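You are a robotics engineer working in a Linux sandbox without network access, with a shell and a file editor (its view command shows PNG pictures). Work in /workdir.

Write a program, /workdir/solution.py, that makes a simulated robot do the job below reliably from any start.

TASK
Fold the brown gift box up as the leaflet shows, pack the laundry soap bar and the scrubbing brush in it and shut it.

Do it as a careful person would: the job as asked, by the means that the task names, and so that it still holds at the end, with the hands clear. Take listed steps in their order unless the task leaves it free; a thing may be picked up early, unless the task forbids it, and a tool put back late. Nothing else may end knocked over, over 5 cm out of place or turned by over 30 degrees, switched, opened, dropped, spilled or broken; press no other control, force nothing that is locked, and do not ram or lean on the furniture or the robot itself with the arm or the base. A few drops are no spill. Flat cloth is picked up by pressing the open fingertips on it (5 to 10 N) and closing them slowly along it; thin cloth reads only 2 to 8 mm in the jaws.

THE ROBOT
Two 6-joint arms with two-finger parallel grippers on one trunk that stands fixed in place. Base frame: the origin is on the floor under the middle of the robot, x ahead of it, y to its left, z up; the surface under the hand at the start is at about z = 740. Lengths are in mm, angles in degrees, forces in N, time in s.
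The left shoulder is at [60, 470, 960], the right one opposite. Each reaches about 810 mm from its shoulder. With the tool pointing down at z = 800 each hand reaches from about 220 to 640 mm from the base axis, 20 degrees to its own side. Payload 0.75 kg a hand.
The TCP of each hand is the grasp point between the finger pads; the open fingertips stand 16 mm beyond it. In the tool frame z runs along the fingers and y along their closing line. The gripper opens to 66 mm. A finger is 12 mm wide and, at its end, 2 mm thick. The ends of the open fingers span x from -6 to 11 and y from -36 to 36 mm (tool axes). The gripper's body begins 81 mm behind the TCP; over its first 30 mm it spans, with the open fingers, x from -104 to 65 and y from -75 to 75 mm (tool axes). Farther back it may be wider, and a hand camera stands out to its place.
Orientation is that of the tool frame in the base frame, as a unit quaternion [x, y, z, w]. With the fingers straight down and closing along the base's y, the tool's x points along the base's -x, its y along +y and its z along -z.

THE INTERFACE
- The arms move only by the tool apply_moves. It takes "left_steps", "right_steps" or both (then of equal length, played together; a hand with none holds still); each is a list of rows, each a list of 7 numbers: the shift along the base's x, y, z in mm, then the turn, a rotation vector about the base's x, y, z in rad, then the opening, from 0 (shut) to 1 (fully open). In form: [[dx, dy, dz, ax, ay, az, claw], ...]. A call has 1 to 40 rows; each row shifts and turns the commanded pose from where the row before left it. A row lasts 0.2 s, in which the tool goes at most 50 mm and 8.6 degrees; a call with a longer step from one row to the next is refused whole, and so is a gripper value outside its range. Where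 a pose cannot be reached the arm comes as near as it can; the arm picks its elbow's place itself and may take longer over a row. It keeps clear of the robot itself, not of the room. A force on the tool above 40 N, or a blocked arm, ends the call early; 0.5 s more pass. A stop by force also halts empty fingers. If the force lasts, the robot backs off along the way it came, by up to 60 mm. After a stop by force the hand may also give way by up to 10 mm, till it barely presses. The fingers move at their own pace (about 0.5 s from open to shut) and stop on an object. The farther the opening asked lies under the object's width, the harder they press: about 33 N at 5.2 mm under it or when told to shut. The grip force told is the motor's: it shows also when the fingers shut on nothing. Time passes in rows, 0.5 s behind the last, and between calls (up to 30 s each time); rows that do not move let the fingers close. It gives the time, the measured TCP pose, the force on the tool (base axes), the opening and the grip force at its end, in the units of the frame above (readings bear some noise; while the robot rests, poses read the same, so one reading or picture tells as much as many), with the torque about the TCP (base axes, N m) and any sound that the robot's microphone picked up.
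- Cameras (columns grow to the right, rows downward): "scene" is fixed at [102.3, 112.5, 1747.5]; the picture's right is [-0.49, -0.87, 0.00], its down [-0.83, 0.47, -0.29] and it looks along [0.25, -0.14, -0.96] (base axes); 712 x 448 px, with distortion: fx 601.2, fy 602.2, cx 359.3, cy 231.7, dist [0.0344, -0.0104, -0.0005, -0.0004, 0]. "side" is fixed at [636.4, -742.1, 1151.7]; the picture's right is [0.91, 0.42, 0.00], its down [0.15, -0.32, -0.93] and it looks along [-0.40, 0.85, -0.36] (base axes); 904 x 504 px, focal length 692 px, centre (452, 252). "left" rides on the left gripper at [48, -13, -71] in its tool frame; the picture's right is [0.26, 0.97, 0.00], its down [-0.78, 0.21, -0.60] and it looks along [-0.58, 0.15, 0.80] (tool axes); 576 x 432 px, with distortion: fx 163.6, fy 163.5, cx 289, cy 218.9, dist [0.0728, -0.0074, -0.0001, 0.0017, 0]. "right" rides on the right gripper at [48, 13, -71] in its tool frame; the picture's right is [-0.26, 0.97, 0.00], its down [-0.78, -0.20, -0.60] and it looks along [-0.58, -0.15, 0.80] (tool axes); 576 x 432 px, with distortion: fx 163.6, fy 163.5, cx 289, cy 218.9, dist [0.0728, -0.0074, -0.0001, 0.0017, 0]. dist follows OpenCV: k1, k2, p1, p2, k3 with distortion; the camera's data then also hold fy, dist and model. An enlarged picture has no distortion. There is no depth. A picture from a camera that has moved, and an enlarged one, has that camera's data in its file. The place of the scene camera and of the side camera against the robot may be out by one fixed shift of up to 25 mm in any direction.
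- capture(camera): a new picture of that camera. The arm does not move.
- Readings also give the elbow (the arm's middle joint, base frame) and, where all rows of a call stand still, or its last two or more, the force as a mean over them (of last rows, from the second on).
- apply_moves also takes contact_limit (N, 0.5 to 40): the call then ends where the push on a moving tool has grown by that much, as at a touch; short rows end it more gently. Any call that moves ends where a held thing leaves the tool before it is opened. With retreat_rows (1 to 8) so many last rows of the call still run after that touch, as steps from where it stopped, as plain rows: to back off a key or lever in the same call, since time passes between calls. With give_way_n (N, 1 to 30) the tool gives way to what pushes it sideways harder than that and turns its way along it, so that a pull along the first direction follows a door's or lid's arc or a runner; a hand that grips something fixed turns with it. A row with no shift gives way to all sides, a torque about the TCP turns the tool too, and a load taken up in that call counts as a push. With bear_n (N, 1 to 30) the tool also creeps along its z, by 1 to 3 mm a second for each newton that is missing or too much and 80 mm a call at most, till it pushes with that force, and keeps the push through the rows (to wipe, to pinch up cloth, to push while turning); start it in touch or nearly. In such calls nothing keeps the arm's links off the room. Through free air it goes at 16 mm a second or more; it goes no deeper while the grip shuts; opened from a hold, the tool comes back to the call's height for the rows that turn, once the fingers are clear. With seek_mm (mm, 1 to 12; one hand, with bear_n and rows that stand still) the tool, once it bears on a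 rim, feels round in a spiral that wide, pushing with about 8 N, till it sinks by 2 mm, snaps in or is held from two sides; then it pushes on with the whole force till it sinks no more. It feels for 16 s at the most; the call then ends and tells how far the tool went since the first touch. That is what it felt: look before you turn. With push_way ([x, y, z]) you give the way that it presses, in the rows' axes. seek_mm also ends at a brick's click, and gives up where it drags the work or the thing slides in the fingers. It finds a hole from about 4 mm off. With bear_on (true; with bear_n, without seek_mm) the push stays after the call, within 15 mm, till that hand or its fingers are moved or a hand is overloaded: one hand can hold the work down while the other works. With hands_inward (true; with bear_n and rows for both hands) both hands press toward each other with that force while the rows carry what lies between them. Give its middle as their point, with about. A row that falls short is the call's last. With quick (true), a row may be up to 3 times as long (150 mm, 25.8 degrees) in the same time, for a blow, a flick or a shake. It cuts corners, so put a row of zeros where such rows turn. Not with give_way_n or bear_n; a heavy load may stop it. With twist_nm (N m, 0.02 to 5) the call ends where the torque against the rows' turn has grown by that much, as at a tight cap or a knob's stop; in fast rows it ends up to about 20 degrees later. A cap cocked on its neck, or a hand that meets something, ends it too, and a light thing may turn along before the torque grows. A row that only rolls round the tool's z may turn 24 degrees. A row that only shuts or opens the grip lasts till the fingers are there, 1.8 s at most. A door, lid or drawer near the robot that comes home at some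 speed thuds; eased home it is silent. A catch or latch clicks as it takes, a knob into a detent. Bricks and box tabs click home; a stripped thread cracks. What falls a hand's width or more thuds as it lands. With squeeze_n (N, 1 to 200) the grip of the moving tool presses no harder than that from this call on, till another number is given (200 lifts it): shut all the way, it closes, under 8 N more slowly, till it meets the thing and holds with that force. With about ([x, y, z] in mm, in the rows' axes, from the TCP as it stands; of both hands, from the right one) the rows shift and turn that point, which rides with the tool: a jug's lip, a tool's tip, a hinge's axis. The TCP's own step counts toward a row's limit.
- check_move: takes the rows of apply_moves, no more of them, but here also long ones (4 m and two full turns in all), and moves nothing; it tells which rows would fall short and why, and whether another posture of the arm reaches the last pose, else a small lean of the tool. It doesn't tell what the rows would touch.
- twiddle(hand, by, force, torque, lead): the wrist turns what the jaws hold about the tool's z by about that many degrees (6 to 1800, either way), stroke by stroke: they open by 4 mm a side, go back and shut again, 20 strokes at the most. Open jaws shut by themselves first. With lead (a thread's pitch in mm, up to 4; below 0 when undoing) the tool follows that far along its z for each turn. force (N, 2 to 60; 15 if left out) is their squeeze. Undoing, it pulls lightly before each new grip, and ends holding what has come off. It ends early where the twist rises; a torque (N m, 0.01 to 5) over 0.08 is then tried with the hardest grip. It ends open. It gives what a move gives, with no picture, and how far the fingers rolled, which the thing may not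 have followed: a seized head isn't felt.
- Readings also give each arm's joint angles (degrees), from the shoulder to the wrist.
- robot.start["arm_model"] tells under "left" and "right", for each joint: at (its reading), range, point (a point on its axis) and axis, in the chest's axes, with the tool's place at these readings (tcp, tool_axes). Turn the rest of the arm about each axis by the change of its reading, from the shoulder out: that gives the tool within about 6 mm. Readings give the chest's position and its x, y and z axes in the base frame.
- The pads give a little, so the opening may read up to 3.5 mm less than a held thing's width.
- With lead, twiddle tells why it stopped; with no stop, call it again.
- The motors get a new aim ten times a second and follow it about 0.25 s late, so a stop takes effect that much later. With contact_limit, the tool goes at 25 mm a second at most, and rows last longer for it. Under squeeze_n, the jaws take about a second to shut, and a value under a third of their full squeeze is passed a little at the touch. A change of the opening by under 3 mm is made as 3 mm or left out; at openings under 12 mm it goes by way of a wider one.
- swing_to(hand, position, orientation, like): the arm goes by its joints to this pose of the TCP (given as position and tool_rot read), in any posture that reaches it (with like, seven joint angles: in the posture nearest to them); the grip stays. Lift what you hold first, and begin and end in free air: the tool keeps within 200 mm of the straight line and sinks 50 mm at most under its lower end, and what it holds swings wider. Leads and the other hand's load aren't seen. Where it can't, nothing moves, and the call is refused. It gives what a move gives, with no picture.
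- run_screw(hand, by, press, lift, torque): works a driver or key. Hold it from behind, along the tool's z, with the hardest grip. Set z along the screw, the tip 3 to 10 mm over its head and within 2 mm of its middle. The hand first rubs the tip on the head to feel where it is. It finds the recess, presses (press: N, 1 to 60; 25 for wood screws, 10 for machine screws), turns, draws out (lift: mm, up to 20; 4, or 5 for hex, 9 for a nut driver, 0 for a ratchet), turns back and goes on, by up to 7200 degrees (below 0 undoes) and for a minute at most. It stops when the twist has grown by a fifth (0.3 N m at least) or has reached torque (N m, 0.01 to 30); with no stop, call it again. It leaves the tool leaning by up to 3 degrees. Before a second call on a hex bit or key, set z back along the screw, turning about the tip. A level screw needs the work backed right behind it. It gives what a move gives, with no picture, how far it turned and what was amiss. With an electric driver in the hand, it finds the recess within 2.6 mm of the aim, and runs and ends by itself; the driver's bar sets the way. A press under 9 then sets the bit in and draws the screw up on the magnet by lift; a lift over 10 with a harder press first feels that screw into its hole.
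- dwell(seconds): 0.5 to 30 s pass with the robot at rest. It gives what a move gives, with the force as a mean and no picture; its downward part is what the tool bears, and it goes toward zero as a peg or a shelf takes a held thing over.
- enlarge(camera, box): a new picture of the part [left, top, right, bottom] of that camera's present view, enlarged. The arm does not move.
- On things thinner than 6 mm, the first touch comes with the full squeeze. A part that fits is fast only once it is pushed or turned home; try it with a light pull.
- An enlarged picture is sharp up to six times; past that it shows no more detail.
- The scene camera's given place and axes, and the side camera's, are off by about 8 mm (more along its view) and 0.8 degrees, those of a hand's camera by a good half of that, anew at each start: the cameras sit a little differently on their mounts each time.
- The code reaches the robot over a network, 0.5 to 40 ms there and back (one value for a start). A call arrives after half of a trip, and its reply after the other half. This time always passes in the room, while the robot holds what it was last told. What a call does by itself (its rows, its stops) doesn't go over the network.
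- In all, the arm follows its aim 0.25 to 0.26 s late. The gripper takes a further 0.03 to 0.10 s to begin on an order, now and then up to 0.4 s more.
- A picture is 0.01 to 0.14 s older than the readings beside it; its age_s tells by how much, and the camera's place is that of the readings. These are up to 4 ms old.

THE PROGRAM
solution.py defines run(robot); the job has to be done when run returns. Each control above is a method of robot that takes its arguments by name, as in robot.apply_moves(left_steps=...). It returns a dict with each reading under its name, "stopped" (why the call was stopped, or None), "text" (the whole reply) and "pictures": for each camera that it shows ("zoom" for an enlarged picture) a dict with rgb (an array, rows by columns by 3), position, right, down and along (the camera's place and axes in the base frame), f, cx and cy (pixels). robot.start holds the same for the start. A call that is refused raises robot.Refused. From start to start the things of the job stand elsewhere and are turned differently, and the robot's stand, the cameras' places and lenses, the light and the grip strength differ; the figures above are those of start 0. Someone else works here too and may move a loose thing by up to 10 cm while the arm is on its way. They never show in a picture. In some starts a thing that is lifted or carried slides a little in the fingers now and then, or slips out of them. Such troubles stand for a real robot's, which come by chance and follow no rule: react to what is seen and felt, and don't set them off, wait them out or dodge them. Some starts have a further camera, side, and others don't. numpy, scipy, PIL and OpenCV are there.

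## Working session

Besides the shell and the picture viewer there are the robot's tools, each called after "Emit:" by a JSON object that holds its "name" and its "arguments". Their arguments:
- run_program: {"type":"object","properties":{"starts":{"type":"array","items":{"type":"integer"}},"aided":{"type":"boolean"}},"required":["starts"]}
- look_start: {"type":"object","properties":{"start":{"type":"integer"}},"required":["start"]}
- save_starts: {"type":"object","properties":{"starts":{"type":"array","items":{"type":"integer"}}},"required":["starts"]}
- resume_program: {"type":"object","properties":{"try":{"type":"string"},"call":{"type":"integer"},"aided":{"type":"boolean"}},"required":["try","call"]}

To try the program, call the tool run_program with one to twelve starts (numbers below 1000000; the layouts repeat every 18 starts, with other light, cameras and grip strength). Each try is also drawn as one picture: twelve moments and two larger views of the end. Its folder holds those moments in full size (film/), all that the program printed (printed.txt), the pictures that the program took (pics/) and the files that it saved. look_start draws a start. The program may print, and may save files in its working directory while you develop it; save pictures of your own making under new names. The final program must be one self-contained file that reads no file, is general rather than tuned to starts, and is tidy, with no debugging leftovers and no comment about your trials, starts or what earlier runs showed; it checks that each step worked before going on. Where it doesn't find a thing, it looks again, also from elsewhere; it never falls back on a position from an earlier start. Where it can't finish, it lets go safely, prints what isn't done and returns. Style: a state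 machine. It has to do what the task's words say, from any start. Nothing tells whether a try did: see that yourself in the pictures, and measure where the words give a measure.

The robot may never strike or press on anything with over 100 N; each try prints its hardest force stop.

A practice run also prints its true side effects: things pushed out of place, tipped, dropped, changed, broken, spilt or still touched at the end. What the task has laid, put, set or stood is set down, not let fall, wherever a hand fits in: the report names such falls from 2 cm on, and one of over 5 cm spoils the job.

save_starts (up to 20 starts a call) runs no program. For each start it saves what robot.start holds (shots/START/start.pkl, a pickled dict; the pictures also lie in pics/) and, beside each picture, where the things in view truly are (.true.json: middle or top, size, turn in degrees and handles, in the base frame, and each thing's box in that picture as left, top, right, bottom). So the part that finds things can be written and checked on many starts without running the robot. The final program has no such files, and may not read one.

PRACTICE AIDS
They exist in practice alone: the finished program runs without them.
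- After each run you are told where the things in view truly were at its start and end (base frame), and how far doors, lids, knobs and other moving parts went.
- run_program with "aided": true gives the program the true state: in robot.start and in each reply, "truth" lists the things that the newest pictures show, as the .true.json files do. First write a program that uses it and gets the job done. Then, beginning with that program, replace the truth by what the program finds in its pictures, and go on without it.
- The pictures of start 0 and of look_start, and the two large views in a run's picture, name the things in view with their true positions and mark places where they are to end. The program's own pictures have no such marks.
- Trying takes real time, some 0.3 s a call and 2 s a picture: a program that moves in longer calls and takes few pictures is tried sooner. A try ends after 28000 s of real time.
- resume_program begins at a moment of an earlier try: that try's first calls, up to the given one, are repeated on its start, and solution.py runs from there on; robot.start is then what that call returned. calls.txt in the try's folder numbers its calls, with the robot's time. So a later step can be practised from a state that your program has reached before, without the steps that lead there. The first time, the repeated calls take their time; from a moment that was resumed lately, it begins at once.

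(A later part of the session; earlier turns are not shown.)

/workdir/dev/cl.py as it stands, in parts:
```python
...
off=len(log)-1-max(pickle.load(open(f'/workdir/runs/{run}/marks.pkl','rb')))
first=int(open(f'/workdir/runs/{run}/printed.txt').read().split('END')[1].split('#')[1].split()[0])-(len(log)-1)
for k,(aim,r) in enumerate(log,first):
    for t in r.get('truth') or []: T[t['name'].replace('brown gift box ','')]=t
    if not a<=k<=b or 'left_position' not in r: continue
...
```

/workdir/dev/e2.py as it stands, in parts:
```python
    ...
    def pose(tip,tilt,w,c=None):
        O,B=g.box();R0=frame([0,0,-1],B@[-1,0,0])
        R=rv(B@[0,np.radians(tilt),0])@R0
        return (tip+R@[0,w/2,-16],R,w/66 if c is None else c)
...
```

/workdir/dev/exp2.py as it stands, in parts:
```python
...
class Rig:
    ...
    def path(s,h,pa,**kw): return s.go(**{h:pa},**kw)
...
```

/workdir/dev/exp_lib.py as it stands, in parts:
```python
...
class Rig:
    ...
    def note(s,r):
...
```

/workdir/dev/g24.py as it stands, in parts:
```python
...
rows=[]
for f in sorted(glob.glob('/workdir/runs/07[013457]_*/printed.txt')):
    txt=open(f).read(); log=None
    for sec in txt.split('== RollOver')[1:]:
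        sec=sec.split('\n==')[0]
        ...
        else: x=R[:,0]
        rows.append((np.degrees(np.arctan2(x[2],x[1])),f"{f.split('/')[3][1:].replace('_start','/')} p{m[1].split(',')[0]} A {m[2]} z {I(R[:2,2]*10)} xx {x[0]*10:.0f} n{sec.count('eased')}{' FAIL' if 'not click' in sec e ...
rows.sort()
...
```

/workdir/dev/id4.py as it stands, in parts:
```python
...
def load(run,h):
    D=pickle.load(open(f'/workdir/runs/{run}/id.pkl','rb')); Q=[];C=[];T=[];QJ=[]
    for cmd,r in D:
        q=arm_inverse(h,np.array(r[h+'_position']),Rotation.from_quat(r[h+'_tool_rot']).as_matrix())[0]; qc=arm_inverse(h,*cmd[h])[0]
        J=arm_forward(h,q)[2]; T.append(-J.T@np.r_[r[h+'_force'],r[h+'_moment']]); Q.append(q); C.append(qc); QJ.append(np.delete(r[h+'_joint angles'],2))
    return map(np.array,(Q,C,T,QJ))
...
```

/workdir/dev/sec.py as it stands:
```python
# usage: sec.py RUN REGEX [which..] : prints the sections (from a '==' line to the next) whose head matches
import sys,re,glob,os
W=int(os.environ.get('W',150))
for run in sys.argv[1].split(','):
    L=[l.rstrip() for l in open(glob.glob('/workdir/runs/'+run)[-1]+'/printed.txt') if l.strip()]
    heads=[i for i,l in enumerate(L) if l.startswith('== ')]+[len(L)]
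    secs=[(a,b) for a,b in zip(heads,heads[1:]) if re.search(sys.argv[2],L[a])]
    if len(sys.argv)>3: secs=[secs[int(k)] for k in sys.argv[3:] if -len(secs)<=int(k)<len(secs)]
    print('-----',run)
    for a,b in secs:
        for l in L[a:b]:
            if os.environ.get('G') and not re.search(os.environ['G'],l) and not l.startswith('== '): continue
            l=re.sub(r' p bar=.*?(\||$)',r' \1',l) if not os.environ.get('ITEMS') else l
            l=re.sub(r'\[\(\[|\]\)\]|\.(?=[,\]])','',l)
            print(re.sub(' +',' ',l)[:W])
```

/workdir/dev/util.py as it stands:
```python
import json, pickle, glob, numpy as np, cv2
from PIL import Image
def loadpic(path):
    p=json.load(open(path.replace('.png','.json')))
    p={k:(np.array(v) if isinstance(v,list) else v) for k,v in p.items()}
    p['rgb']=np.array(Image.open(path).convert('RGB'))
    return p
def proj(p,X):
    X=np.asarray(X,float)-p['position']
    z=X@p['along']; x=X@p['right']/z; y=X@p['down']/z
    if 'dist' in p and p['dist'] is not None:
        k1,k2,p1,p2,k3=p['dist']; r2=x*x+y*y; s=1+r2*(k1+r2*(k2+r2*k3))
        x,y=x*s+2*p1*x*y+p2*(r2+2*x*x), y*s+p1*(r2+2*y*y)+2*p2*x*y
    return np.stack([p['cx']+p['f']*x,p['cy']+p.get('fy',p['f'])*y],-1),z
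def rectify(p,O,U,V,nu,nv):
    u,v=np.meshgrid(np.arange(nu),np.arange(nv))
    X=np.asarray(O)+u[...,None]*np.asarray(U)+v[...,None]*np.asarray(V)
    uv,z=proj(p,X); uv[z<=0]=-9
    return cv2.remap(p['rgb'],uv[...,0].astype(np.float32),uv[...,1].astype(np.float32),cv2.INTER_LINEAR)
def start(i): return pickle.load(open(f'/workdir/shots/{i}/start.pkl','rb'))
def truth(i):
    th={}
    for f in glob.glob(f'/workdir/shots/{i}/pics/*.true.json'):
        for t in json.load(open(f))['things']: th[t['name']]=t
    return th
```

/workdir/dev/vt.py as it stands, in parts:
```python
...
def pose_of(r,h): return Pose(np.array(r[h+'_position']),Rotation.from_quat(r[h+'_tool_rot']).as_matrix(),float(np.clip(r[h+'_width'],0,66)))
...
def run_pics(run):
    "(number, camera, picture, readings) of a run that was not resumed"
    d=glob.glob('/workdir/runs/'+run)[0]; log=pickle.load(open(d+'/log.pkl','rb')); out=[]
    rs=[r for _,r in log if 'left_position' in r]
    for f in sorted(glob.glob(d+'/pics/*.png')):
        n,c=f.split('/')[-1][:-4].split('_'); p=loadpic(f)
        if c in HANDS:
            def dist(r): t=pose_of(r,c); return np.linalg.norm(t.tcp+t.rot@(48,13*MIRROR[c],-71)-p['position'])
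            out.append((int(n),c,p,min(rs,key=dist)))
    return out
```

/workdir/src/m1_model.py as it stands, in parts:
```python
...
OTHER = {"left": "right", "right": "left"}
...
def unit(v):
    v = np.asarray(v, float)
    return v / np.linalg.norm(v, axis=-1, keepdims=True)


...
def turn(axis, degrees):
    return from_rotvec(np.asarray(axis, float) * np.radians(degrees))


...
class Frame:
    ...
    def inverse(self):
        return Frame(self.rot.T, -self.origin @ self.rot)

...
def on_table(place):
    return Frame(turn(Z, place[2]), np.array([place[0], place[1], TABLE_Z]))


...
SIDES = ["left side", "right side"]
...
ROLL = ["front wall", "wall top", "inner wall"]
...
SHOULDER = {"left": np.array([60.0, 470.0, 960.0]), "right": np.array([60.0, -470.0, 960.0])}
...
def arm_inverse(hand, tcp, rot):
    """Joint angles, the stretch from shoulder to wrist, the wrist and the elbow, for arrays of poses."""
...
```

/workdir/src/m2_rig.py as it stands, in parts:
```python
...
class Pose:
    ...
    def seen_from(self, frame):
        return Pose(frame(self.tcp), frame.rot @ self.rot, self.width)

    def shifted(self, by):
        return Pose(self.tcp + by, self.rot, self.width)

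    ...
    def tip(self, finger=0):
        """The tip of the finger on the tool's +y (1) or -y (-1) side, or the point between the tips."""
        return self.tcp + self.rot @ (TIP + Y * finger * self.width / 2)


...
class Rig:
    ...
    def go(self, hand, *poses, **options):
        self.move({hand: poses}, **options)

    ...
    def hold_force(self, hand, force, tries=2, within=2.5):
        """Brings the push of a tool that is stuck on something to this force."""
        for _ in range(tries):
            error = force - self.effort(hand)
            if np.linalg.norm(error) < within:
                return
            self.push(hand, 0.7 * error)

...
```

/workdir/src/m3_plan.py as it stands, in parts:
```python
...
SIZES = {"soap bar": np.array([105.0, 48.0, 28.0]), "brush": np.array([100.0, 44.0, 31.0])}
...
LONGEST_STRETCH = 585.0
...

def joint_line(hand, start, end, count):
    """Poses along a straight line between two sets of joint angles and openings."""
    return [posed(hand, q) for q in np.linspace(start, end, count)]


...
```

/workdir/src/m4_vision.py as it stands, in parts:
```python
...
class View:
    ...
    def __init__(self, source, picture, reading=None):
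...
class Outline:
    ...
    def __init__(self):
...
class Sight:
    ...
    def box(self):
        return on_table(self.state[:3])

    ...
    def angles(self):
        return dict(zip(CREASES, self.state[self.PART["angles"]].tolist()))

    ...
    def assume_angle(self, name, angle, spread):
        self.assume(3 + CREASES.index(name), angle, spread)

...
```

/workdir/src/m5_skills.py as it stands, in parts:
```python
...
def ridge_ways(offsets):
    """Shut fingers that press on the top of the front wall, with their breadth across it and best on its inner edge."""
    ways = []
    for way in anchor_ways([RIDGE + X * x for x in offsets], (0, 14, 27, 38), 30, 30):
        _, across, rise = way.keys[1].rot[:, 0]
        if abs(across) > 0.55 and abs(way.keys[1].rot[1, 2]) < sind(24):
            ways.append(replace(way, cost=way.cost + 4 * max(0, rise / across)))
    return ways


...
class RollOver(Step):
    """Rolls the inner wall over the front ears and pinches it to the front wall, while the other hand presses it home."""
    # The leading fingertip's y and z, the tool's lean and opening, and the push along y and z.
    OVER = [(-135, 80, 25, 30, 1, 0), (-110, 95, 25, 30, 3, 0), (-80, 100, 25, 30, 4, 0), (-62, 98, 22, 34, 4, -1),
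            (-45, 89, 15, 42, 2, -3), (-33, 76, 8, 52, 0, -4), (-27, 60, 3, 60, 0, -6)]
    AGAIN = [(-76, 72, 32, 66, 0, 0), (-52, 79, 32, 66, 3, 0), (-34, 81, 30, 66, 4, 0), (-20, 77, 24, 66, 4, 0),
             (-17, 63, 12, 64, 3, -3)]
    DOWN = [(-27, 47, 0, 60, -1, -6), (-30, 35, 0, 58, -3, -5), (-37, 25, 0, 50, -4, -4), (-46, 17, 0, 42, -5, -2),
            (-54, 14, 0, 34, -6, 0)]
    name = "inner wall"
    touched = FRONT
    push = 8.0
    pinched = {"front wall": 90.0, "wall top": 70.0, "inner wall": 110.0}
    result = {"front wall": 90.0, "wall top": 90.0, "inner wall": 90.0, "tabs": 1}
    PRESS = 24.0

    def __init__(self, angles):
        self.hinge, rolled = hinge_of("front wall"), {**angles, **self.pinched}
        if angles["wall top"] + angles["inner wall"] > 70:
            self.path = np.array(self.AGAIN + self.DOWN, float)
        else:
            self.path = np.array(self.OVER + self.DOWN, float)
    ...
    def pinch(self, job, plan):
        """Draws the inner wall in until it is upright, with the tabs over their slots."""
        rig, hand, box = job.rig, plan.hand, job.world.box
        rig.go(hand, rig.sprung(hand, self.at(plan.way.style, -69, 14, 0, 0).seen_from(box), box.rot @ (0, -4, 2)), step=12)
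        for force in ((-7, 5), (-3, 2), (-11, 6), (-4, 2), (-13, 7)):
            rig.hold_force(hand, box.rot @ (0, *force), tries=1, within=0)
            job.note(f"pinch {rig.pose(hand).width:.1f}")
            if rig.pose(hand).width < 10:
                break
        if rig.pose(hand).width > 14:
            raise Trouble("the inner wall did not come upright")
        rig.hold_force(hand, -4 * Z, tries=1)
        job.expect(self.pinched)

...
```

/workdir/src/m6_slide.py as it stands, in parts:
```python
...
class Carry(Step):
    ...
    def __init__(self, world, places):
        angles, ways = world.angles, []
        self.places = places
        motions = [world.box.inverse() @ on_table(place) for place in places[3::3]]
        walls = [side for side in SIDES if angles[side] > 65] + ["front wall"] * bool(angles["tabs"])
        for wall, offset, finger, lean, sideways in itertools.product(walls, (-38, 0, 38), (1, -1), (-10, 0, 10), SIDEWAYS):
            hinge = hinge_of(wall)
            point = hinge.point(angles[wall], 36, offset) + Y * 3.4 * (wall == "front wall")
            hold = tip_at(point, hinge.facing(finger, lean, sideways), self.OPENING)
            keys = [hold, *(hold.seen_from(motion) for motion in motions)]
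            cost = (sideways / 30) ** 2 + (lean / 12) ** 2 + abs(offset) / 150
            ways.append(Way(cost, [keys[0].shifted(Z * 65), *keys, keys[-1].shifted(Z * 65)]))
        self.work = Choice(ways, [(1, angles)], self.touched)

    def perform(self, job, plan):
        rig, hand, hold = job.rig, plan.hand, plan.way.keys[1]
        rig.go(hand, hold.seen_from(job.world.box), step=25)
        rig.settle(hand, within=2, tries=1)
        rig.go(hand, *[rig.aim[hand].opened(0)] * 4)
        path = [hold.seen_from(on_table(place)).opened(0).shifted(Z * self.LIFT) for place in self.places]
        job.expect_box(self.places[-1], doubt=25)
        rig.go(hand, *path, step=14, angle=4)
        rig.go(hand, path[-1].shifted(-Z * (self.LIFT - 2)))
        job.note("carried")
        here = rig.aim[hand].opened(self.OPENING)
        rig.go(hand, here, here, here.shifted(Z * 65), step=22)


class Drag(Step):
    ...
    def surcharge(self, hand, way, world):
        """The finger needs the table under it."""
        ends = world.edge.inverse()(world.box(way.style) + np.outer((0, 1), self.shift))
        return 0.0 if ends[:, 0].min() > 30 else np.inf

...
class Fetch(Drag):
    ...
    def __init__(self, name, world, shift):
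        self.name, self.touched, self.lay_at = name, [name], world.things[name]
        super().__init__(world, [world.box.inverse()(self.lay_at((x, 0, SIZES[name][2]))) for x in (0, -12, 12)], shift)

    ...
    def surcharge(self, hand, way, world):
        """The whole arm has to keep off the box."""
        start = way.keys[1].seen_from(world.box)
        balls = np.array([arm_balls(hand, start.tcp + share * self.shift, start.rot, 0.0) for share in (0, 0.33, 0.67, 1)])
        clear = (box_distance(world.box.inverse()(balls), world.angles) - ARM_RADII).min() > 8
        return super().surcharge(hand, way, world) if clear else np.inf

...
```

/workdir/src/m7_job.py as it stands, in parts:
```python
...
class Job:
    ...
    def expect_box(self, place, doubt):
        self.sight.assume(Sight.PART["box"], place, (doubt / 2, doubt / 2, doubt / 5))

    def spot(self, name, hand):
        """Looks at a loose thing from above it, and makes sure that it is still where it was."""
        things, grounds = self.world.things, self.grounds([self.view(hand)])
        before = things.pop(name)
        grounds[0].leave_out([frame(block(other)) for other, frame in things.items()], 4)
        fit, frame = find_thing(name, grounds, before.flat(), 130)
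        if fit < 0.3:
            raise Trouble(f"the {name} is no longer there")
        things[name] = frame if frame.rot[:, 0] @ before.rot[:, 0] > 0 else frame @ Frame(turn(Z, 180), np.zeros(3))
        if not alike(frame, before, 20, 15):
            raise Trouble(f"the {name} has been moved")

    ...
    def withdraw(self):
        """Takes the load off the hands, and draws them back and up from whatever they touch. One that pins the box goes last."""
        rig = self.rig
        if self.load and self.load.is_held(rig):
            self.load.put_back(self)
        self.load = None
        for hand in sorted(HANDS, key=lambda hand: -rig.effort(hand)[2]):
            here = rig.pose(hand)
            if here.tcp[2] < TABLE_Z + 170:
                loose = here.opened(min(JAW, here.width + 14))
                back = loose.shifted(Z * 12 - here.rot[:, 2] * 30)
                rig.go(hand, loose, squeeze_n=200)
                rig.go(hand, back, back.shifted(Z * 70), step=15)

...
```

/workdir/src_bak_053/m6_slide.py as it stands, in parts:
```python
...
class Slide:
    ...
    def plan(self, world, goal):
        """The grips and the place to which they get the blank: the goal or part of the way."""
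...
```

```bash
cd /workdir && cat dev/cl.py dev/vt.py | head -60; cat > dev/g25.py <<'EOF'
from vt import *
import re
I=lambda v: ','.join(f'{x:.0f}' for x in v)
for f in sorted(glob.glob('/workdir/runs/07[013457]_*/printed.txt')):
    txt=open(f).read(); log=None
    for sec in txt.split('== RollOver')[1:]:
        sec=sec.split('\n==')[0]
        m=re.search(r'glance err (\S+).*\n\s+pressed tip (\S+) F \S+ A (\S+) F \S+ t=\d+ #(\d+) \((\d+),(-?\d+),(-?\d+)',sec)
        if not m: continue
        log=log or pickle.load(open(f.replace('printed.txt','log.pkl'),'rb'))
        h=OTHER[sec.split()[2]]; n=int(m[4]); R=turn(Z,-int(m[7]))@pose_of(log[n][1],h).rot
        if np.hypot(*R[:2,2])<0.55: continue
        out=[]
        for k in range(n-7,n+1):
            r=log[k][1]
            if 'left_position' not in r: continue
            b=[t for t in r.get('truth') or [] if t['name']=='brown gift box']
            if not b: continue
            B=on_table([*b[0]['centre'][:2],b[0]['yaw']]).inverse()
            t=B(pose_of(r,h).tip())
            if t[2]<85: out.append(f"{I(t)}/{r[h+'_force'][2]:.0f}")
        print(f.split('/')[3][1:].replace('_start','/'),'FAIL' if 'not click' in sec else '    ',m[1],m[3],'|',' '.join(out))
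EOF
cd dev && timeout 500 python3 g25.py
```

```text
# cl.py RUN a b : per call, both tips (as read) in the true box frame, and true angles that changed
from vt import *
run,a,b=sys.argv[1],int(sys.argv[2]),int(sys.argv[3])
log=pickle.load(open(f'/workdir/runs/{run}/log.pkl','rb')); T={}; old={}
I=lambda v: ','.join(f'{x:.0f}' for x in v)
off=len(log)-1-max(pickle.load(open(f'/workdir/runs/{run}/marks.pkl','rb')))
first=int(open(f'/workdir/runs/{run}/printed.txt').read().split('END')[1].split('#')[1].split()[0])-(len(log)-1)
for k,(aim,r) in enumerate(log,first):
    for t in r.get('truth') or []: T[t['name'].replace('brown gift box ','')]=t
    if not a<=k<=b or 'left_position' not in r: continue
    B=T['brown gift box']; inv=on_table([*B['centre'][:2],B['yaw']]).inverse(); A={n:T[n]['now'] for n in CREASES if n in T}
    print(k,*[f"{h[0]} {I(inv(pose_of(r,h).tip()))} w{r[h+'_width']:.0f} F {I(-inv.rot@r[h+'_force'])}" for h in HANDS],I([*B['centre'][:2],B['yaw']]),*[f"{''.join(w[0] for w in n.split())}={v:.0f}" for n,v in A.items() if abs(v-old.get(n,999))>0.8]); old=A
# offline helpers for vision work
import sys,glob,pickle,json,time; sys.path.insert(0,'/workdir/dev')
from util import loadpic,start,truth
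from PIL import Image
exec(''.join(open(f).read() for f in sorted(glob.glob('/workdir/src/m*.py'))))
np.set_printoptions(precision=1,suppress=True,linewidth=200)
def overlay(pic,view,box,angles,zoom=1.5,mask=False):
    im=cv2.resize(pic['rgb'],None,fx=zoom,fy=zoom,interpolation=cv2.INTER_CUBIC).copy()
    if mask:
        m=cv2.resize(view.maps[...,2],None,fx=zoom,fy=zoom)<0.5; im[m]=im[m]//2+np.uint8([40,0,90])
    c=OUTLINE.contours(view,*OUTLINE.posed(box,angles))
    a,b=(view.project(c.middle+s*c.span) for s in (-.3,.3))
    for p,q,bare in zip(a,b,c.bare):
        if min(p.min(),q.min())>-999: cv2.line(im,tuple(np.int32(((p+.5)*zoom-.5)*16)),tuple(np.int32(((q+.5)*zoom-.5)*16)),(255,0,0) if bare else (0,0,255),1,cv2.LINE_AA,4)
    return im
def sheet(ims,cols,path='/workdir/pics/a.png'):
    h=max(i.shape[0] for i in ims); w=max(i.shape[1] for i in ims); M=np.zeros((h*((len(ims)+cols-1)//cols),w*cols,3),np.uint8)
    for k,i in enumerate(ims): M[k//cols*h:k//cols*h+i.shape[0],k%cols*w:k%cols*w+i.shape[1]]=i
    Image.fromarray(M).save(path)
def pose_of(r,h): return Pose(np.array(r[h+'_position']),Rotation.from_quat(r[h+'_tool_rot']).as_matrix(),float(np.clip(r[h+'_width'],0,66)))
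def make_view(sight,c,p,r,things=()):
    v=View(c,p,pose_of(r,c) if c in HANDS else None); v.camera=sight.camera(v)
    T={h:sight.calibration(h).true_pose(pose_of(r,h)) for h in HANDS}
    v.mask(np.vstack([arm_balls(h,p.tcp,p.rot,p.width) for h,p in T.items()]),np.tile(ARM_RADII,2),[(Frame(np.eye(3),np.zeros(3)),*map(np.array,PLATFORM)),*things])
    return v
def run_pics(run):
    "(number, camera, picture, readings) of a run that was not resumed"
    d=glob.glob('/workdir/runs/'+run)[0]; log=pickle.load(open(d+'/log.pkl','rb')); out=[]
    rs=[r for _,r in log if 'left_position' in r]
    for f in sorted(glob.glob(d+'/pics/*.png')):
        n,c=f.split('/')[-1][:-4].split('_'); p=loadpic(f)
        if c in HANDS:
            def dist(r): t=pose_of(r,c); return np.linalg.norm(t.tcp+t.rot@(48,13*MIRROR[c],-71)-p['position'])
            out.append((int(n),c,p,min(rs,key=dist)))
    return out
70/20      -5,-5,-0 -72,-74,63 | -75,-71,72/1 -73,-70,65/5 -73,-71,65/7 -73,-71,64/24 -73,-71,64/25
70/22      2,1,0 -71,-72,66 | -67,-72,69/2 -65,-72,65/7 -65,-71,64/23 -65,-72,64/20 -65,-72,64/24 -65,-71,64/28
70/27      0,1,-0 73,-71,64 | 79,-83,80/2 79,-81,69/7 79,-82,69/21 79,-81,68/24 79,-81,68/26
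70/35      7,2,-1 -72,-74,67 | -65,-69,65/2 -64,-71,63/7 -64,-70,63/20 -64,-69,62/23
71/45      6,-2,-0 72,-71,65 | 75,-83,78/2 76,-82,70/7 77,-82,69/23 77,-82,69/25 76,-80,68/26
71/51 FAIL -8,-2,1 -75,-80,58 | -76,-74,69/2 -77,-79,65/5 -80,-81,62/3 -79,-85,59/4 -79,-85,59/8 -80,-86,58/18 -80,-86,57/24
71/51      -3,1,0 -70,-76,62 | -70,-70,74/2 -69,-71,63/4 -69,-72,63/7 -68,-72,62/9 -68,-72,61/22 -68,-72,61/24
73/38      -9,-5,-0 -70,-70,62 | -69,-69,69/2 -68,-70,63/6 -68,-70,63/8 -69,-69,63/21 -69,-67,62/26 -69,-67,62/25 -69,-66,61/26
73/44      1,-6,0 -76,-78,60 | -71,-76,69/2 -76,-81,64/6 -77,-82,62/7 -77,-86,59/7 -77,-86,59/20 -77,-86,58/23
74/49      -3,-2,0 68,-75,61 | 72,-65,71/3 68,-67,61/3 68,-68,60/5 68,-67,59/8 68,-67,59/20 67,-67,58/23 67,-67,58/24
75/56      5,-7,-0 47,-76,63 | 59,-75,77/2 58,-77,67/5 58,-76,67/6 58,-76,67/9 58,-77,66/19 58,-77,66/24 58,-77,66/25
75/57      -1,4,0 -69,-76,65 | -75,-74,70/2 -75,-75,67/4 -75,-76,67/6 -74,-77,67/10 -75,-77,66/20 -75,-77,66/25 -75,-77,66/26
75/63      11,3,0 -75,-77,57 | -67,-69,75/1 -65,-69,64/2 -64,-71,63/4 -64,-72,63/5 -66,-75,61/7 -68,-78,57/19 -68,-77,57/23
75/64      -5,-1,1 -69,-73,67 | 53,118,72/-4 -67,-75,67/0 -66,-77,65/9 -67,-77,65/19 -67,-78,65/26
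75/67      -1,2,0 73,-72,59 | 69,-65,73/2 72,-66,60/4 71,-66,60/7 71,-66,59/20 71,-65,59/22
75/73      8,-2,-1 -72,-70,62 | -77,-78,74/1 -76,-78,66/7 -76,-78,65/22 -76,-76,64/26 -78,-76,63/27
77/63 FAIL 9,3,-0 79,-77,62 | 74,-82,71/1 76,-87,69/6 82,-92,63/16 82,-93,63/23 82,-93,63/24
77/68      2,-3,1 -69,-75,64 | -67,-72,67/2 -67,-72,63/4 -67,-72,63/5 -66,-73,63/9 -66,-72,63/22 -66,-72,63/24 -67,-71,63/26 -68,-71,63/26
77/81 FAIL 3,3,-0 72,-76,59 | 77,-81,73/1 75,-86,69/3 74,-87,69/4 74,-90,67/7 77,-91,63/18 77,-91,63/22 77,-91,63/25
77/85      -2,-3,-0 49,-72,63 | 48,-71,72/1 47,-71,62/5 46,-71,62/8 46,-72,62/22 46,-70,61/23 45,-69,60/26 46,-68,60/26
77/86 FAIL 6,-0,1 -78,-78,60 | -73,-80,65/6 -76,-82,63/7 -76,-83,62/7 -75,-86,59/11 -75,-86,59/20 -75,-86,59/22 -75,-86,59/28 -76,-86,59/23
77/91 FAIL 4,10,1 -68,-70,53 | -81,-71,65/1 -81,-69,58/2 -80,-69,58/6 -77,-69,58/8 -76,-69,58/22 -76,-69,58/24 -76,-69,58/27 -77,-68,58/25
```

```bash
cd /workdir && G='lag|glance|done' W=140 python3 dev/sec.py 077_start91 RollOver 0 1; G='lag|glance|done' W=140 python3 dev/sec.py 077_start86 RollOver 0 1 2; grep -l check_move runs/*/calls.txt | head -3
```

```text
----- 077_start91
== RollOver inner wall right cost 2.4 z 2,4,-9 tip 31,-195,50 anchor 25,120,3 2,-1,-10
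 glance err 9,-1,-1 iw-4 ls+11
 glance err 8,1,0 iw-4 ls+11
 lag 1,-7,-2 tip 31,-160,69 F -1,2,2 A 28,117,4 F 0,-2,-22 t=621 #446 (435,-23,3) fw=57 wt=3.3 iw=10 rfe=89
 lag 1,-3,0 tip 31,-104,87 F 5,4,-1 A 28,117,4 F 1,-2,-23 t=623 #447 (435,-23,3^2) fw=85 wt=4.4 iw=11 bw=2.5 rfe=90
 lag 1,2,1 tip 31,-95,85 F 7,6,-3 A 28,117,4 F 1,-2,-22 t=624 #448 (435,-23,3^2) fw=90 wt=10 iw=16 lfe=91
 lag -1,7,5 tip 32,-93,74 F 7,9,-2 A 28,117,4 F 1,-2,-22 t=624 #449 (435,-23,3) wt=33 iw=22 bw=0.4 lfe=95 rfe=107
 lag -5,8,2 tip 36,-92,67 F 7,7,-5 A 28,117,4 F 1,-2,-20 t=625 #450 (435,-23,3) wt=46 iw=31 lfe=98 rfe=109
 lag -6,5,-1 tip 36,-92,57 F 5,7,-7 A 28,117,4 F 0,-1,-22 t=626 #451 (435,-23,3) wt=37 iw=62 ls=81 lfe=96
 lag -1,-0,2 tip 30,-87,45 F 3,4,-5 A 28,117,4 F 1,-2,-23 t=627 #452 (435,-23,3) wt=30 iw=86 ls=82 lfe=93 rfe=96
 lag 1,-1,-2 tip 29,-86,37 F 1,-2,-5 A 28,117,4 F 1,-1,-22 t=628 #453 (435,-23,3) fw=90 iw=93 ls=83 lfe=91 rfe=90
 lag 5,-3,3 tip 26,-84,22 F -1,-5,-5 A 27,117,4 F 0,-2,-21 t=629 #454 (435,-24,3) fw=89 wt=31 iw=100 ls=83 lfe=89
 lag 6,-7,1 tip 25,-81,16 F -8,-12,4 A 27,115,4 F 0,-2,-18 t=630 #455 (434,-25,3) iw=105 ls=84
 lag 7,-6,2 tip 24,-83,12 F -5,-13,7 A 26,113,5 F -1,0,-18 t=632 #456 (433,-27,3^1) wt=31 iw=113 bw=-3.6 l=2.8 ls=85
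 done t=651 #472 (435,-30,5) fw=51 wt=21 iw=70 ls=87 lfe=88 lbe=89 rs=91 rfe=88 rbe=92 | err 10,-1,1 wt+25 iw-21
== RollOver inner wall right cost 2.9 z 1,5,-8 tip 55,-104,55 anchor 55,120,3 1,-2,-10
 glance err 10,-1,0 wt+25 iw-21
 glance err 9,-2,0 wt+24 iw-20
 lag 3,-6,-0 tip 56,-102,44 F 5,4,-1 A 55,120,5 F 2,-3,-19 t=663 #481 (437,-31,5) fw=61
 lag 1,-3,-0 tip 57,-88,49 F 5,3,-1 A 55,120,5 F 0,-3,-22 t=664 #482 (437,-31,5) fw=78 rfe=89
 lag -0,0,-0 tip 57,-80,51 F 6,6,-1 A 55,120,5 F 1,-3,-20 t=665 #483 (437,-31,5^1) fw=86 lfe=89
 lag 1,3,6 tip 53,-83,44 F 7,6,-1 A 55,120,5 F 0,-3,-20 t=666 #484 (437,-31,5) fw=83
 lag -3,12,9 tip 53,-99,38 F 7,6,-0 A 55,120,5 F -1,-2,-21 t=667 #485 (437,-31,5) fw=66
 lag -7,13,4 tip 57,-102,32 F -1,1,-2 A 55,120,5 F -1,-3,-21 t=668 #486 (437,-31,5) fw=63
 lag -7,10,0 tip 58,-98,25 F -1,1,-2 A 55,120,5 F 0,-2,-21 t=669 #487 (437,-31,5) fw=66
 lag -7,8,-6 tip 58,-98,23 F -3,-2,-4 A 55,120,5 F -1,-1,-21 t=670 #488 (437,-31,5) fw=65 wt=18 iw=76
 lag -7,5,-8 tip 58,-100,22 F -3,-1,-6 A 55,121,5 F -0,-2,-20 t=671 #489 (437,-31,5) fw=64 iw=78
 done t=688 #505 (440,-32,7) fw=42 wt=21 iw=71 ls=87 lfe=89 lbe=89 rs=88 rfe=85? rbe=92 | err 10,-2,0 fw-4 wt+24 iw-19
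----- 077_start86
== RollOver inner wall right cost 2.8 z 2,4,-9 tip 31,-194,52 anchor 25,120,3 0,0,-10
 glance err 5,1,-0
 glance err 4,2,-0
 lag 2,-6,-0 tip 31,-162,68 F 1,1,4 A 26,118,3 F -3,0,-21 t=641 #478 (436,-4,9) fw=58 wt=2.7 iw=11
 lag 1,-3,-0 tip 32,-104,88 F 6,4,-2 A 26,118,3 F -2,-0,-20 t=642 #479 (436,-4,9^3) fw=86 wt=4.1 iw=12 bw=2.7 rfe=89
 lag 0,1,0 tip 32,-95,85 F 9,7,-3 A 26,118,3 F -3,0,-19 t=643 #480 (436,-4,9^3) fw=90 wt=10 iw=18 rfe=90
 lag -3,9,5 tip 33,-95,74 F 9,8,-2 A 26,118,3 F -2,-1,-21 t=644 #481 (436,-4,9) wt=33 iw=24 bw=-0.0
 lag -6,8,3 tip 36,-94,66 F 9,8,-4 A 26,118,3 F -3,0,-21 t=645 #482 (436,-4,9) wt=58 iw=23
 lag -2,2,3 tip 32,-89,54 F 5,7,-4 A 26,118,3 F -2,-0,-21 t=646 #483 (436,-4,9) wt=79 iw=22 rs=89
 lag 1,0,3 tip 29,-87,44 F 5,6,-3 A 26,118,3 F -2,-1,-20 t=647 #484 (436,-4,9) wt=92 rs=90
 lag -0,1,-1 tip 30,-90,36 F -1,-2,-6 A 26,118,3 F -2,-0,-18 t=648 #485 (436,-4,9) wt=97 iw=27
 lag -0,0,-2 tip 30,-88,27 F -3,-3,-6 A 26,118,3 F -2,-0,-19 t=649 #486 (436,-4,9) wt=98 iw=39
 lag -1,-1,-4 tip 31,-87,21 F -5,-7,-2 A 26,118,3 F -2,-1,-19 t=650 #487 (436,-4,9) iw=50
 lag -1,-1,-3 tip 32,-87,17 F -7,-10,-1 A 26,118,3 F -2,-1,-20 t=652 #488 (436,-4,9) iw=61
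 done t=678 #503 (440,-10,8) fw=52 wt=53 iw=63 ls=90 lfe=90 lbe=90 rs=88 rfe=87? rbe=92 | err 5,0,1 wt-18 iw+19
== RollOver inner wall right cost 3.6 z 1,5,-8 tip 55,-104,55 anchor 55,100,3 1,-2,-10
 glance err 5,1,1 wt-18 iw+19
 glance err 4,1,1 wt-20 iw+20
 lag 3,-5,-1 tip 56,-103,45 F 8,4,-2 A 58,98,4 F -1,-3,-22 t=691 #514 (442,-12,8) fw=62 wt=52 iw=62
 lag 1,-2,-2 tip 57,-89,50 F 8,5,-2 A 58,98,4 F -0,-2,-21 t=692 #515 (442,-12,8) fw=78 rfe=88
 lag -1,0,-1 tip 57,-80,51 F 7,7,-1 A 58,98,4 F -1,-2,-22 t=693 #516 (442,-12,8) fw=88 rfe=89
 lag -0,4,6 tip 54,-84,44 F 8,7,-1 A 58,98,4 F -1,-2,-22 t=694 #517 (442,-12,8) fw=83
 lag 2,2,8 tip 50,-89,39 F 7,4,-2 A 57,98,4 F -2,0,-22 t=695 #518 (442,-12,8) fw=79 wt=51 iw=69 rs=88
 lag -2,2,-2 tip 54,-91,37 F -1,-3,4 A 55,99,4 F -8,7,-12 t=698 #520 (442,-13,10^2) fw=73 wt=48 iw=67 bw=1.7
 lag -3,2,-7 tip 55,-92,32 F 5,-1,-5 A 54,99,4 F -8,6,-14 t=699 #521 (443,-13,10) wt=20 iw=98 bw=-0.0
 lag -3,-3,-14 tip 56,-91,31 F 2,-4,-15 A 54,100,4 F -8,6,-12 t=700 #522 (443,-13,10) wt=13 iw=104
 lag -3,-6,-17 tip 57,-91,31 F -1,-7,-12 A 54,100,4 F -9,6,-14 t=701 #523 (443,-13,10)
 done t=718 #539 (430,-7,13) fw=51 wt=31 iw=64 ls=90 lfe=90 lbe=90 rs=83 rfe=85? rbe=92 | err 5,0,-0 iw+4
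== RollOver inner wall right cost 2.3 z 0,5,-8 tip 30,-104,55 anchor 25,120,3 2,-1,-10
 glance err 5,-1,-0 iw+5
 glance err 4,1,0 iw+5
 lag 3,-4,-0 tip 28,-104,44 F 7,4,-2 A 26,119,3 F 0,-0,-25 t=759 #561 (409,-32,9) fw=60 wt=40
 lag 2,-2,-1 tip 29,-89,49 F 7,5,-2 A 26,119,3 F 0,-1,-24 t=760 #562 (409,-32,9) fw=78 rfe=87
 lag 1,-1,-1 tip 29,-79,51 F 7,6,-1 A 26,119,3 F 1,-1,-25 t=761 #563 (409,-32,9^1) fw=88 rfe=90
 lag 1,3,5 tip 29,-84,45 F 7,6,-0 A 26,119,3 F 1,-1,-25 t=762 #564 (409,-32,9) fw=83 rfe=88
 lag 1,-0,2 tip 29,-87,45 F 5,1,-3 A 26,119,3 F 1,-1,-24 t=763 #565 (409,-32,9) fw=86 wt=29 iw=87
 lag -2,7,5 tip 31,-96,31 F 2,-2,-3 A 26,119,3 F 0,-1,-24 t=764 #566 (409,-32,9) fw=87 wt=45 iw=91 rs=86
 lag -6,8,1 tip 34,-96,24 F -1,-2,-3 A 26,119,3 F 1,-0,-25 t=765 #567 (409,-32,9) fw=88 wt=56 iw=92 rs=87
 lag -7,7,-1 tip 35,-96,18 F -9,-7,2 A 26,119,3 F 0,-1,-26 t=766 #568 (409,-32,9) fw=89 wt=65 iw=95
 lag -5,3,-3 tip 35,-92,17 F -11,-9,2 A 26,119,3 F 1,-1,-26 t=767 #569 (409,-32,9) wt=66 iw=100
 glance err 6,-0,1 rs-5
 done t=826 #621 (389,-30,7) fw=90 wt=76 iw=103 ls=89 lfe=90 lbe=90 rs=89 rfe=90 rbe=92 | err 6,-1,-0 wt-55 iw+49 rfe-4
```

```bash
cd /workdir && grep -n "PANELS = " -A32 src/m1_model.py | cut -c1-170; grep -n "^BOARD\|^TIP\|^JAW\|^FINGER_" src/m1_model.py
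```

```text
141:PANELS = make_panels()
142-CREASES = [name for name in PANELS if name != "base"]
143-SIDES = ["left side", "right side"]
144-EARS = ["left front ear", "right front ear", "left back ear", "right back ear"]
145-WINGS = ["left lid wing", "right lid wing"]
146-ROLL = ["front wall", "wall top", "inner wall"]
147-LID = ["back wall", "lid", "lid flap", *WINGS]
148-
149-
150-def lineage(name):
151-    """A panel and those that it hangs on."""
152-    return [name, *lineage(PANELS[name].parent)] if name else []
153-
154-
155-def crease_axis(name):
156-    """A point on a panel's crease and the direction about which it folds up, on the flat blank."""
157-    panel = PANELS[name]
158-    return panel.out * panel.at + Z * BOARD / 2, np.cross(panel.out, Z)
159-
160-
161-def panel_frames(angles):
162-    """Where each panel of the flat blank goes, in the box frame, at these crease angles."""
163-    frames = {"base": Frame(np.eye(3), np.zeros(3))}
164-    for name in CREASES:
165-        point, axis = crease_axis(name)
166-        rot = turn(axis, angles.get(name, 0.0))
167-        frames[name] = frames[PANELS[name].parent] @ Frame(rot, point - rot @ point)
168-    return frames
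169-
170-
171-def box_distance(points, angles, skip=()):
172-    """Distance from points in the box frame to the nearest panel."""
173-    nearest = np.full(points.shape[:-1], np.inf)
101:BOARD = 2.8
190:JAW = 66.0
191:TIP = np.array([3.2, 0.0, 16.0])
233:FINGER_CORNERS = np.array([(x, y, 0.0) for x in (-6, 6) for y in (0, 2)])
234:FINGER_EDGES = np.array([(x, y, -1.0) for x in (-0.34, 0.34) for y in (0.1, 0.45)])
237:FINGER_BALLS = np.array([(2, 4.5, -2, 9), (-4, 9, -20, 11), (7, 9, -20, 11), (-13, 15, -46, 14), (15, 15, -46, 14),
245:FINGER_COUNT = 2 * len(FINGER_BALLS)
```

```bash
cd /workdir && grep -E '^==|done' runs/077_start91/printed.txt | sed -E 's/ p bar=[^|]*//; s/ cost.*//; s/ +/ /g' | cut -c1-150 | sed -n 1,46p
```

```text
 done t=5 #4 (353,105,32) | err 7,2,1 
== Transfer soap bar right
 done t=28 #23 (353,105,32) | err 8,1,0 
== Fetch brush right
 done t=51 #40 (353,105,32) | err 8,1,0 
== Transfer brush right
 done t=74 #60 (353,105,32) | err 8,1,0 
== Nick right side left
 done t=102 #82 (354,106,32) rs=5.1?| err 9,1,1 
== Fold right side left
 done t=139 #113 (355,112,34) rs=84 rfe=-34 rbe=-34| err 8,0,0 
== Fold right side left
 done t=172 #140 (356,115,34) rs=91 rfe=-40 rbe=-40| err 8,1,1 
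== Move to 430,86,35 cpu 30
== Carry box left
 done t=207 #152 (422,83,35) rs=89? rfe=-40? rbe=-40| err 8,1,-0 
== Nick left side left
 done t=237 #176 (422,83,35) ls=8.3 rs=89 rfe=-40? rbe=-40| err 9,1,-0 
== Fold left side right
 done t=268 #203 (423,83,35) ls=85 lfe=-33 lbe=-33 rs=89 rfe=-40? rbe=-40| err 9,1,-0 
== Fold left side right
 done t=299 #229 (425,81,35) ls=93 lfe=-40 lbe=-40 rs=89 rfe=-40? rbe=-40| err 9,1,-0 
== TuckEar left front ear right
 done t=330 #251 (422,78,34) ls=79 lfe=91 lbe=-25 rs=89 rfe=-40? rbe=-40| err 9,1,0 
== TuckEar right back ear left
 done t=364 #275 (428,79,31) ls=82 lfe=91 lbe=-32 rs=83? rfe=-40? rbe=93| err 9,1,0 
== Move to 435,30,144 cpu 70
== Carry box left
 done t=410 #287 (425,31,144) l=-1.2 ls=82 lfe=91? lbe=-31 rs=90 rfe=-40 rbe=93| err 9,1,-0 
== TuckEar right front ear left
 done t=441 #312 (427,35,144) l=-1.2 ls=82 lfe=90 lbe=-31 rs=75 rfe=88 rbe=93| err 10,0,0 
== StandSide right side left
 done t=468 #334 (428,37,144) ls=82 lfe=90? lbe=-31 rs=92 rfe=88 rbe=93| err 9,-0,0 
== TuckEar left back ear right
 done t=497 #356 (431,33,144) ls=76? lfe=90 lbe=90 rs=92 rfe=88 rbe=93| err 9,1,-0 
== StandSide left side right
 done t=526 #377 (432,32,144) ls=92? lfe=90 lbe=90 rs=92 rfe=88 rbe=93| err 9,1,-0 
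== Nick inner wall left
 done t=553 #401 (433,31,144) iw=5.6? ls=92 lfe=90 lbe=90 rs=92 rfe=88 rbe=93| err 9,0,-0 
== RaiseFront front wall left
 done t=577 #424 (434,33,144) fw=36? wt=1.3 iw=8.4 ls=92 lfe=90? lbe=90 rs=92 rfe=88 rbe=93| err 10,-1,-0 iw-5
== Move to 435,-30,0 cpu 95
== Carry box right
 done t=608 #436 (434,-21,4) fw=35 wt=1.0 iw=8.1 ls=80 lfe=90 lbe=90 rs=92? rfe=88 rbe=93| err 9,-1,-0 iw-4 ls+11
== RollOver inner wall right
 done t=651 #472 (435,-30,5) fw=51 wt=21 iw=70 ls=87 lfe=88 lbe=89 rs=91 rfe=88 rbe=92| err 10,-1,1 wt+25 iw-21
```

```bash
cd /workdir && cat > dev/g26.py <<'EOF'
import re,glob
out=[]
for f in sorted(glob.glob('/workdir/runs/07[013457]_*/printed.txt')):
    txt=open(f).read()
    if '== RollOver' not in txt: continue
    pre,post=txt.split('== RollOver')[:2]; post=post.split('\n==')[0]
    d=[l for l in pre.split('\n') if l.strip().startswith('done')][-1]; t,e=d.split('|')
    s=[]
    for n,full in (('ls','left side'),('rs','right side')):
        v=re.search(n+r'=(\d+)',t); er=re.search(' '+n+r'([+-]\d+)',e)
        s.append(f"{v[1]}{er[1] if er else ''}{'s'*pre.count('== StandSide '+full)}")
    p=re.findall(r'pinch (\S+)',post)
    out.append(f"{f.split('/')[3][1:].replace('_start','/')} {','.join(s)} p{len(p)}{'!' if p and float(p[-1])>10 else ''}")
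for k in range(0,len(out),6): print(' | '.join(f'{o:22s}' for o in out[k:k+6]))
EOF
python3 dev/g26.py
```

```text
70/20 89s,92s p2       | 70/22 92s,87s p1       | 70/23 90s,87s p3       | 70/24 89s,92s p2       | 70/25 90s,92s p1       | 70/27 87s,92s p1      
70/28 92s,92s p1       | 70/31 86s,87s p1       | 70/33 92s,87s p2       | 70/34 89s,92s p3       | 70/35 90s,92s p1       | 71/19 88s,92s p1      
71/24 90s,92s p2       | 71/27 92s,92s p1       | 71/28 92s,92s p1       | 71/33 92s,92s p1       | 71/37 92s,90s p1       | 71/42 87s,91s p3      
71/45 88s,92s p1       | 71/46 92s,91s p1       | 71/51 89s,92s p2       | 73/38 87s,92s p1       | 73/39 92s,91s p1       | 73/40 92s,92s p3      
73/41 90s,87s p1       | 73/43 87s,89s p2       | 73/44 90s,92s p2       | 73/47 88s,90 p1        | 73/48 89s,87s p5       | 73/49 88s,90s p3      
73/50 89s,87s p4       | 73/53 89s,89s p3       | 73/54 92s,92s p1       | 74/36 89s,92s p2       | 74/38 88s,89s p1       | 74/40 84s,87s p1      
74/49 86s,90 p3        | 74/52 90s,91s p1       | 74/55 92s,90s p1       | 74/63 88s,88s p4       | 75/56 92s,89s p2       | 75/57 92s,88s p2      
75/58 92s,92s p1       | 75/59 87s,87s p1       | 75/60 92s,92s p1       | 75/61 90s,92s p1       | 75/62 92s,91s p1       | 75/63 88s,92s p1      
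75/64 90,92s p1        | 75/65 89s,87 p3        | 75/67 88s,90 p3        | 75/73 88s,92s p1       | 77/63 88s,92s p2       | 77/66 92s,86s p1      
77/68 90s,87s p1       | 77/69 92s,92s p1       | 77/70 92s,92s p2       | 77/71 89s,92s p2       | 77/72 90s,91s p5!      | 77/74 89s,89s p1      
77/81 92s,92s p2       | 77/85 87s,89s p1       | 77/86 90s,88s p1       | 77/91 80+11s,92s p5!  
```

```bash
cd /workdir && cp -r src src_bak_077 && cat > dev/e78.py <<'EOF'
import sys; sys.path.insert(0,'/workdir/dev'); from ed import *
sub(K,"(0, 14, 27, 38), 30, 30):","(0, 14, 27), 15, 30):")
sub(K,"""    AGAIN = [(-76, 72, 32, 66, 0, 0), (-52, 79, 32, 66, 3, 0), (-34, 81, 30, 66, 4, 0), (-20, 77, 24, 66, 4, 0),
             (-17, 63, 12, 64, 3, -3)]""","""    AGAIN = [(-76, 72, 32, 66, 0, 0), (-52, 81, 32, 66, 3, 0), (-26, 84, 32, 64, 4, 0), (-34, 74, 32, 53, 4, 0),
             (-28, 60, 18, 54, 3, -3)]""")
sub(K,"""    result = {"front wall": 90.0, "wall top": 90.0, "inner wall": 90.0, "tabs": 1}""","""    result = {**dict.fromkeys(ROLL + SIDES, 90.0), "tabs": 1}""")
sub(K,"""        for force in ((-7, 5), (-3, 2), (-11, 6), (-4, 2), (-13, 7)):
            rig.hold_force(hand, box.rot @ (0, *force), tries=1, within=0)
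            job.note(f"pinch {rig.pose(hand).width:.1f}")
            if rig.pose(hand).width < 10:
                break
        if rig.pose(hand).width > 14:""","""        widths = [np.inf] * 4
        for force in [(-7, 5), (-3, 2), (-11, 6)] + [(-4, 2), (-13, 7)] * 6:
            rig.hold_force(hand, box.rot @ (0, *force), tries=1, within=0)
            widths.append(rig.pose(hand).width)
            job.note(f"pinch {rig.pose(hand).width:.1f}")
            if not 10 < widths[-1] < widths[-5] - 0.8:
                break
        if widths[-1] > 14:""")
sub(S,"""keys[-1].shifted(Z * 65)]))
""","""keys[-1].shifted(Z * 65)], wall))
""")
sub(S,"""        rig, hand, hold = job.rig, plan.hand, plan.way.keys[1]
        rig.go(hand, hold.seen_from(job.world.box), step=25)""","""        rig, hand, hold, wall = job.rig, plan.hand, plan.way.keys[1], plan.way.style
        rig.go(hand, hold.seen_from(job.world.box), step=25)""")
sub(S,"""        job.expect_box(self.places[-1], doubt=25)
""","""        job.expect_box(self.places[-1], doubt=25)
        job.doubt_crease(wall)
""")
sub(J,"""    def spot(self, name, hand):""","""    def doubt_crease(self, name):
        \"\"\"Has the next survey measure a crease anew.\"\"\"
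        self.sight.assume_angle(name, self.world.angles[name], 6.0)
        self.doubtful.append(name)

    def spot(self, name, hand):""")
sub(S,"""        super().__init__(world, [world.box.inverse()(self.lay_at((x, 0, SIZES[name][2]))) for x in (0, -12, 12)], shift)""",
"""        super().__init__(world, [world.box.inverse()(self.lay_at((x, 0, SIZES[name][2]))) for x in (0, -12, 12, -34, 34)], shift)""")
sub(S,'''        """The whole arm has to keep off the box."""''','''        """The whole arm has to keep off the box, and the finger is best near the thing's middle."""''')
sub(S,"""        return super().surcharge(hand, way, world) if clear else np.inf""","""        off_middle = np.linalg.norm((start.tip() - self.lay_at.origin)[:2])
        return super().surcharge(hand, way, world) + 2.5 * (off_middle > 20) if clear else np.inf""")
sub(P,"""def joint_line(""","""def drawn_in(hand, pose):
    \"\"\"The pose, brought as much nearer to the shoulder as the arm needs.\"\"\"
    beyond = arm_inverse(hand, pose.tcp, pose.rot)[1] - LONGEST_STRETCH - 10
    return pose.shifted(unit((SHOULDER[hand] - pose.tcp) * (1, 1, 0)) * 1.2 * max(0, beyond))


def joint_line(""")
sub(J,"rig.go(hand, back, back.shifted(Z * 70), step=15)","rig.go(hand, drawn_in(hand, back), drawn_in(hand, back.shifted(Z * 70)), step=15)")
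EOF
python3 dev/e78.py && grep -n "def arm_inverse" -A32 src/m1_model.py && grep -n "def assume_angle" -A14 src/m4_vision.py && grep -n "def track" -A40 src/m4_vision.py
```

```text
211:def arm_inverse(hand, tcp, rot):
212-    """Joint angles, the stretch from shoulder to wrist, the wrist and the elbow, for arrays of poses."""
213-    s = MIRROR[hand]
214-    wrist = tcp - rot[..., 2] * WRIST_TO_TCP
215-    w = wrist - SHOULDER[hand]
216-    stretch = np.linalg.norm(w, axis=-1)
217-    d = np.clip(stretch, 50, UPPER_ARM + FOREARM - 0.1)
218-    azimuth = np.arctan2(w[..., 1], w[..., 0])
219-    slope = np.arctan2(np.hypot(w[..., 0], w[..., 1]), w[..., 2])
220-    upper = slope - np.arccos((UPPER_ARM ** 2 + d ** 2 - FOREARM ** 2) / (2 * UPPER_ARM * d))
221-    fore = slope + np.arccos((FOREARM ** 2 + d ** 2 - UPPER_ARM ** 2) / (2 * FOREARM * d))
222-    ca, sa, cf, sf = np.cos(azimuth), np.sin(azimuth), np.cos(fore), np.sin(fore)
223-    axes = np.stack([np.stack(row, -1) for row in
224-                     ((ca * cf, sa * cf, -sf), (-sa, ca, 0 * ca), (ca * sf, sa * sf, cf))], -2)
225-    m = axes @ rot
226-    upper = upper - np.radians(ELBOW_OFFSET)
227-    q = np.stack([s * azimuth, upper, fore - upper, s * np.arctan2(m[..., 1, 2], m[..., 0, 2]),
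228-                  np.arccos(np.clip(m[..., 2, 2], -1, 1)), s * np.arctan2(m[..., 2, 1], -m[..., 2, 0])], -1)
229-    return np.degrees(q), stretch, wrist, wrist - axes[..., 2, :] * FOREARM
230-
231-
232-# The corners of a fingertip, from the middle of its pad, and the edges that run from them toward the hand.
233-FINGER_CORNERS = np.array([(x, y, 0.0) for x in (-6, 6) for y in (0, 2)])
234-FINGER_EDGES = np.array([(x, y, -1.0) for x in (-0.34, 0.34) for y in (0.1, 0.45)])
235-
236-# The hand as spheres (x, y, z, radius) in the tool frame. A finger's y counts from its pad's tip.
237-FINGER_BALLS = np.array([(2, 4.5, -2, 9), (-4, 9, -20, 11), (7, 9, -20, 11), (-13, 15, -46, 14), (15, 15, -46, 14),
238-                         (0, 17, -66, 18)], float)
239-BODY_BALLS = np.array([*[(x, y, -88, 18) for x in (-9, 9) for y in (-63, -32, 32, 63)], (0, 0, -90, 24),
240-                       (48, 0, -86, 19), (-18, 0, -116, 34), (-60, 0, -122, 18), (-86, 0, -116, 26),
241-                       (-104, 0, -106, 26), (0, 0, -155, 36), (0, 0, -200, 38)], float)
242-FOREARM_BALLS = np.linspace(0.17, 1, 6)
243-HAND_RADII = np.concatenate([FINGER_BALLS[:, 3], FINGER_BALLS[:, 3], BODY_BALLS[:, 3]])
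336:    def assume_angle(self, name, angle, spread):
337-        self.assume(3 + CREASES.index(name), angle, spread)
338-
339-    def camera(self, view, change=0.0):
340-        values = self.state[self.PART[view.source]] + change
341-        if view.source not in HANDS:
342-            return nudged(view.given, values)
343-        calibration = Calibration(view.source, values)
344-        return calibration.camera(calibration.true_pose(view.reading))
345-
346-    def camera_twists(self, view):
347-        steps = np.eye(len(self.state[self.PART[view.source]])) * 0.05
348-        return np.array([twist(self.camera(view), self.camera(view, step)) for step in steps]).T / 0.05
349-
350-    def box_twists(self, rots, origins):
473:    def track(self, views, doubtful):
474-        """Finds the box in new views, and the angles of the creases named and of any others that do not fit."""
475-        def carried(creases):
476-            return OUTLINE.carries[:, np.isin(CREASES, list(creases))].any(1)
477-
478-        place = self.state[:3].copy()
479-        self.loosen(5.0)
480-        for reach, turn_by in ((40, 15), (170, 45), (500, 180), (None, None)):
481-            if self.try_refine(views, ~carried(doubtful), doubt=1.5):
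482-                break
483-            if reach is None:
484-                self.assume(self.PART["box"], place, (5, 5, 2.5))
485-                raise Trouble("the box is not to be seen")
486-            self.search_box(views, place, reach, turn_by)
487-        for name in CREASES:
488-            names, choices = CHAINS.get(name, ([name], np.arange(-48 if name in EARS else 0, 121, 3)[:, None]))
489-            among = carried(names) & ~carried(other for other in doubtful if name in lineage(other)[1:])
490-            support, weight = self.support(views, self.angles, among, 1.5).sum(1)
491-            if names and (set(names) & set(doubtful) or support < 0.2 * weight - 1):
492-                self.scan(views, among, names, choices, 1.5 if name in doubtful else 5.0)
493-        if not self.try_refine(views):
494-            raise Trouble("the box does not look as it should")
```

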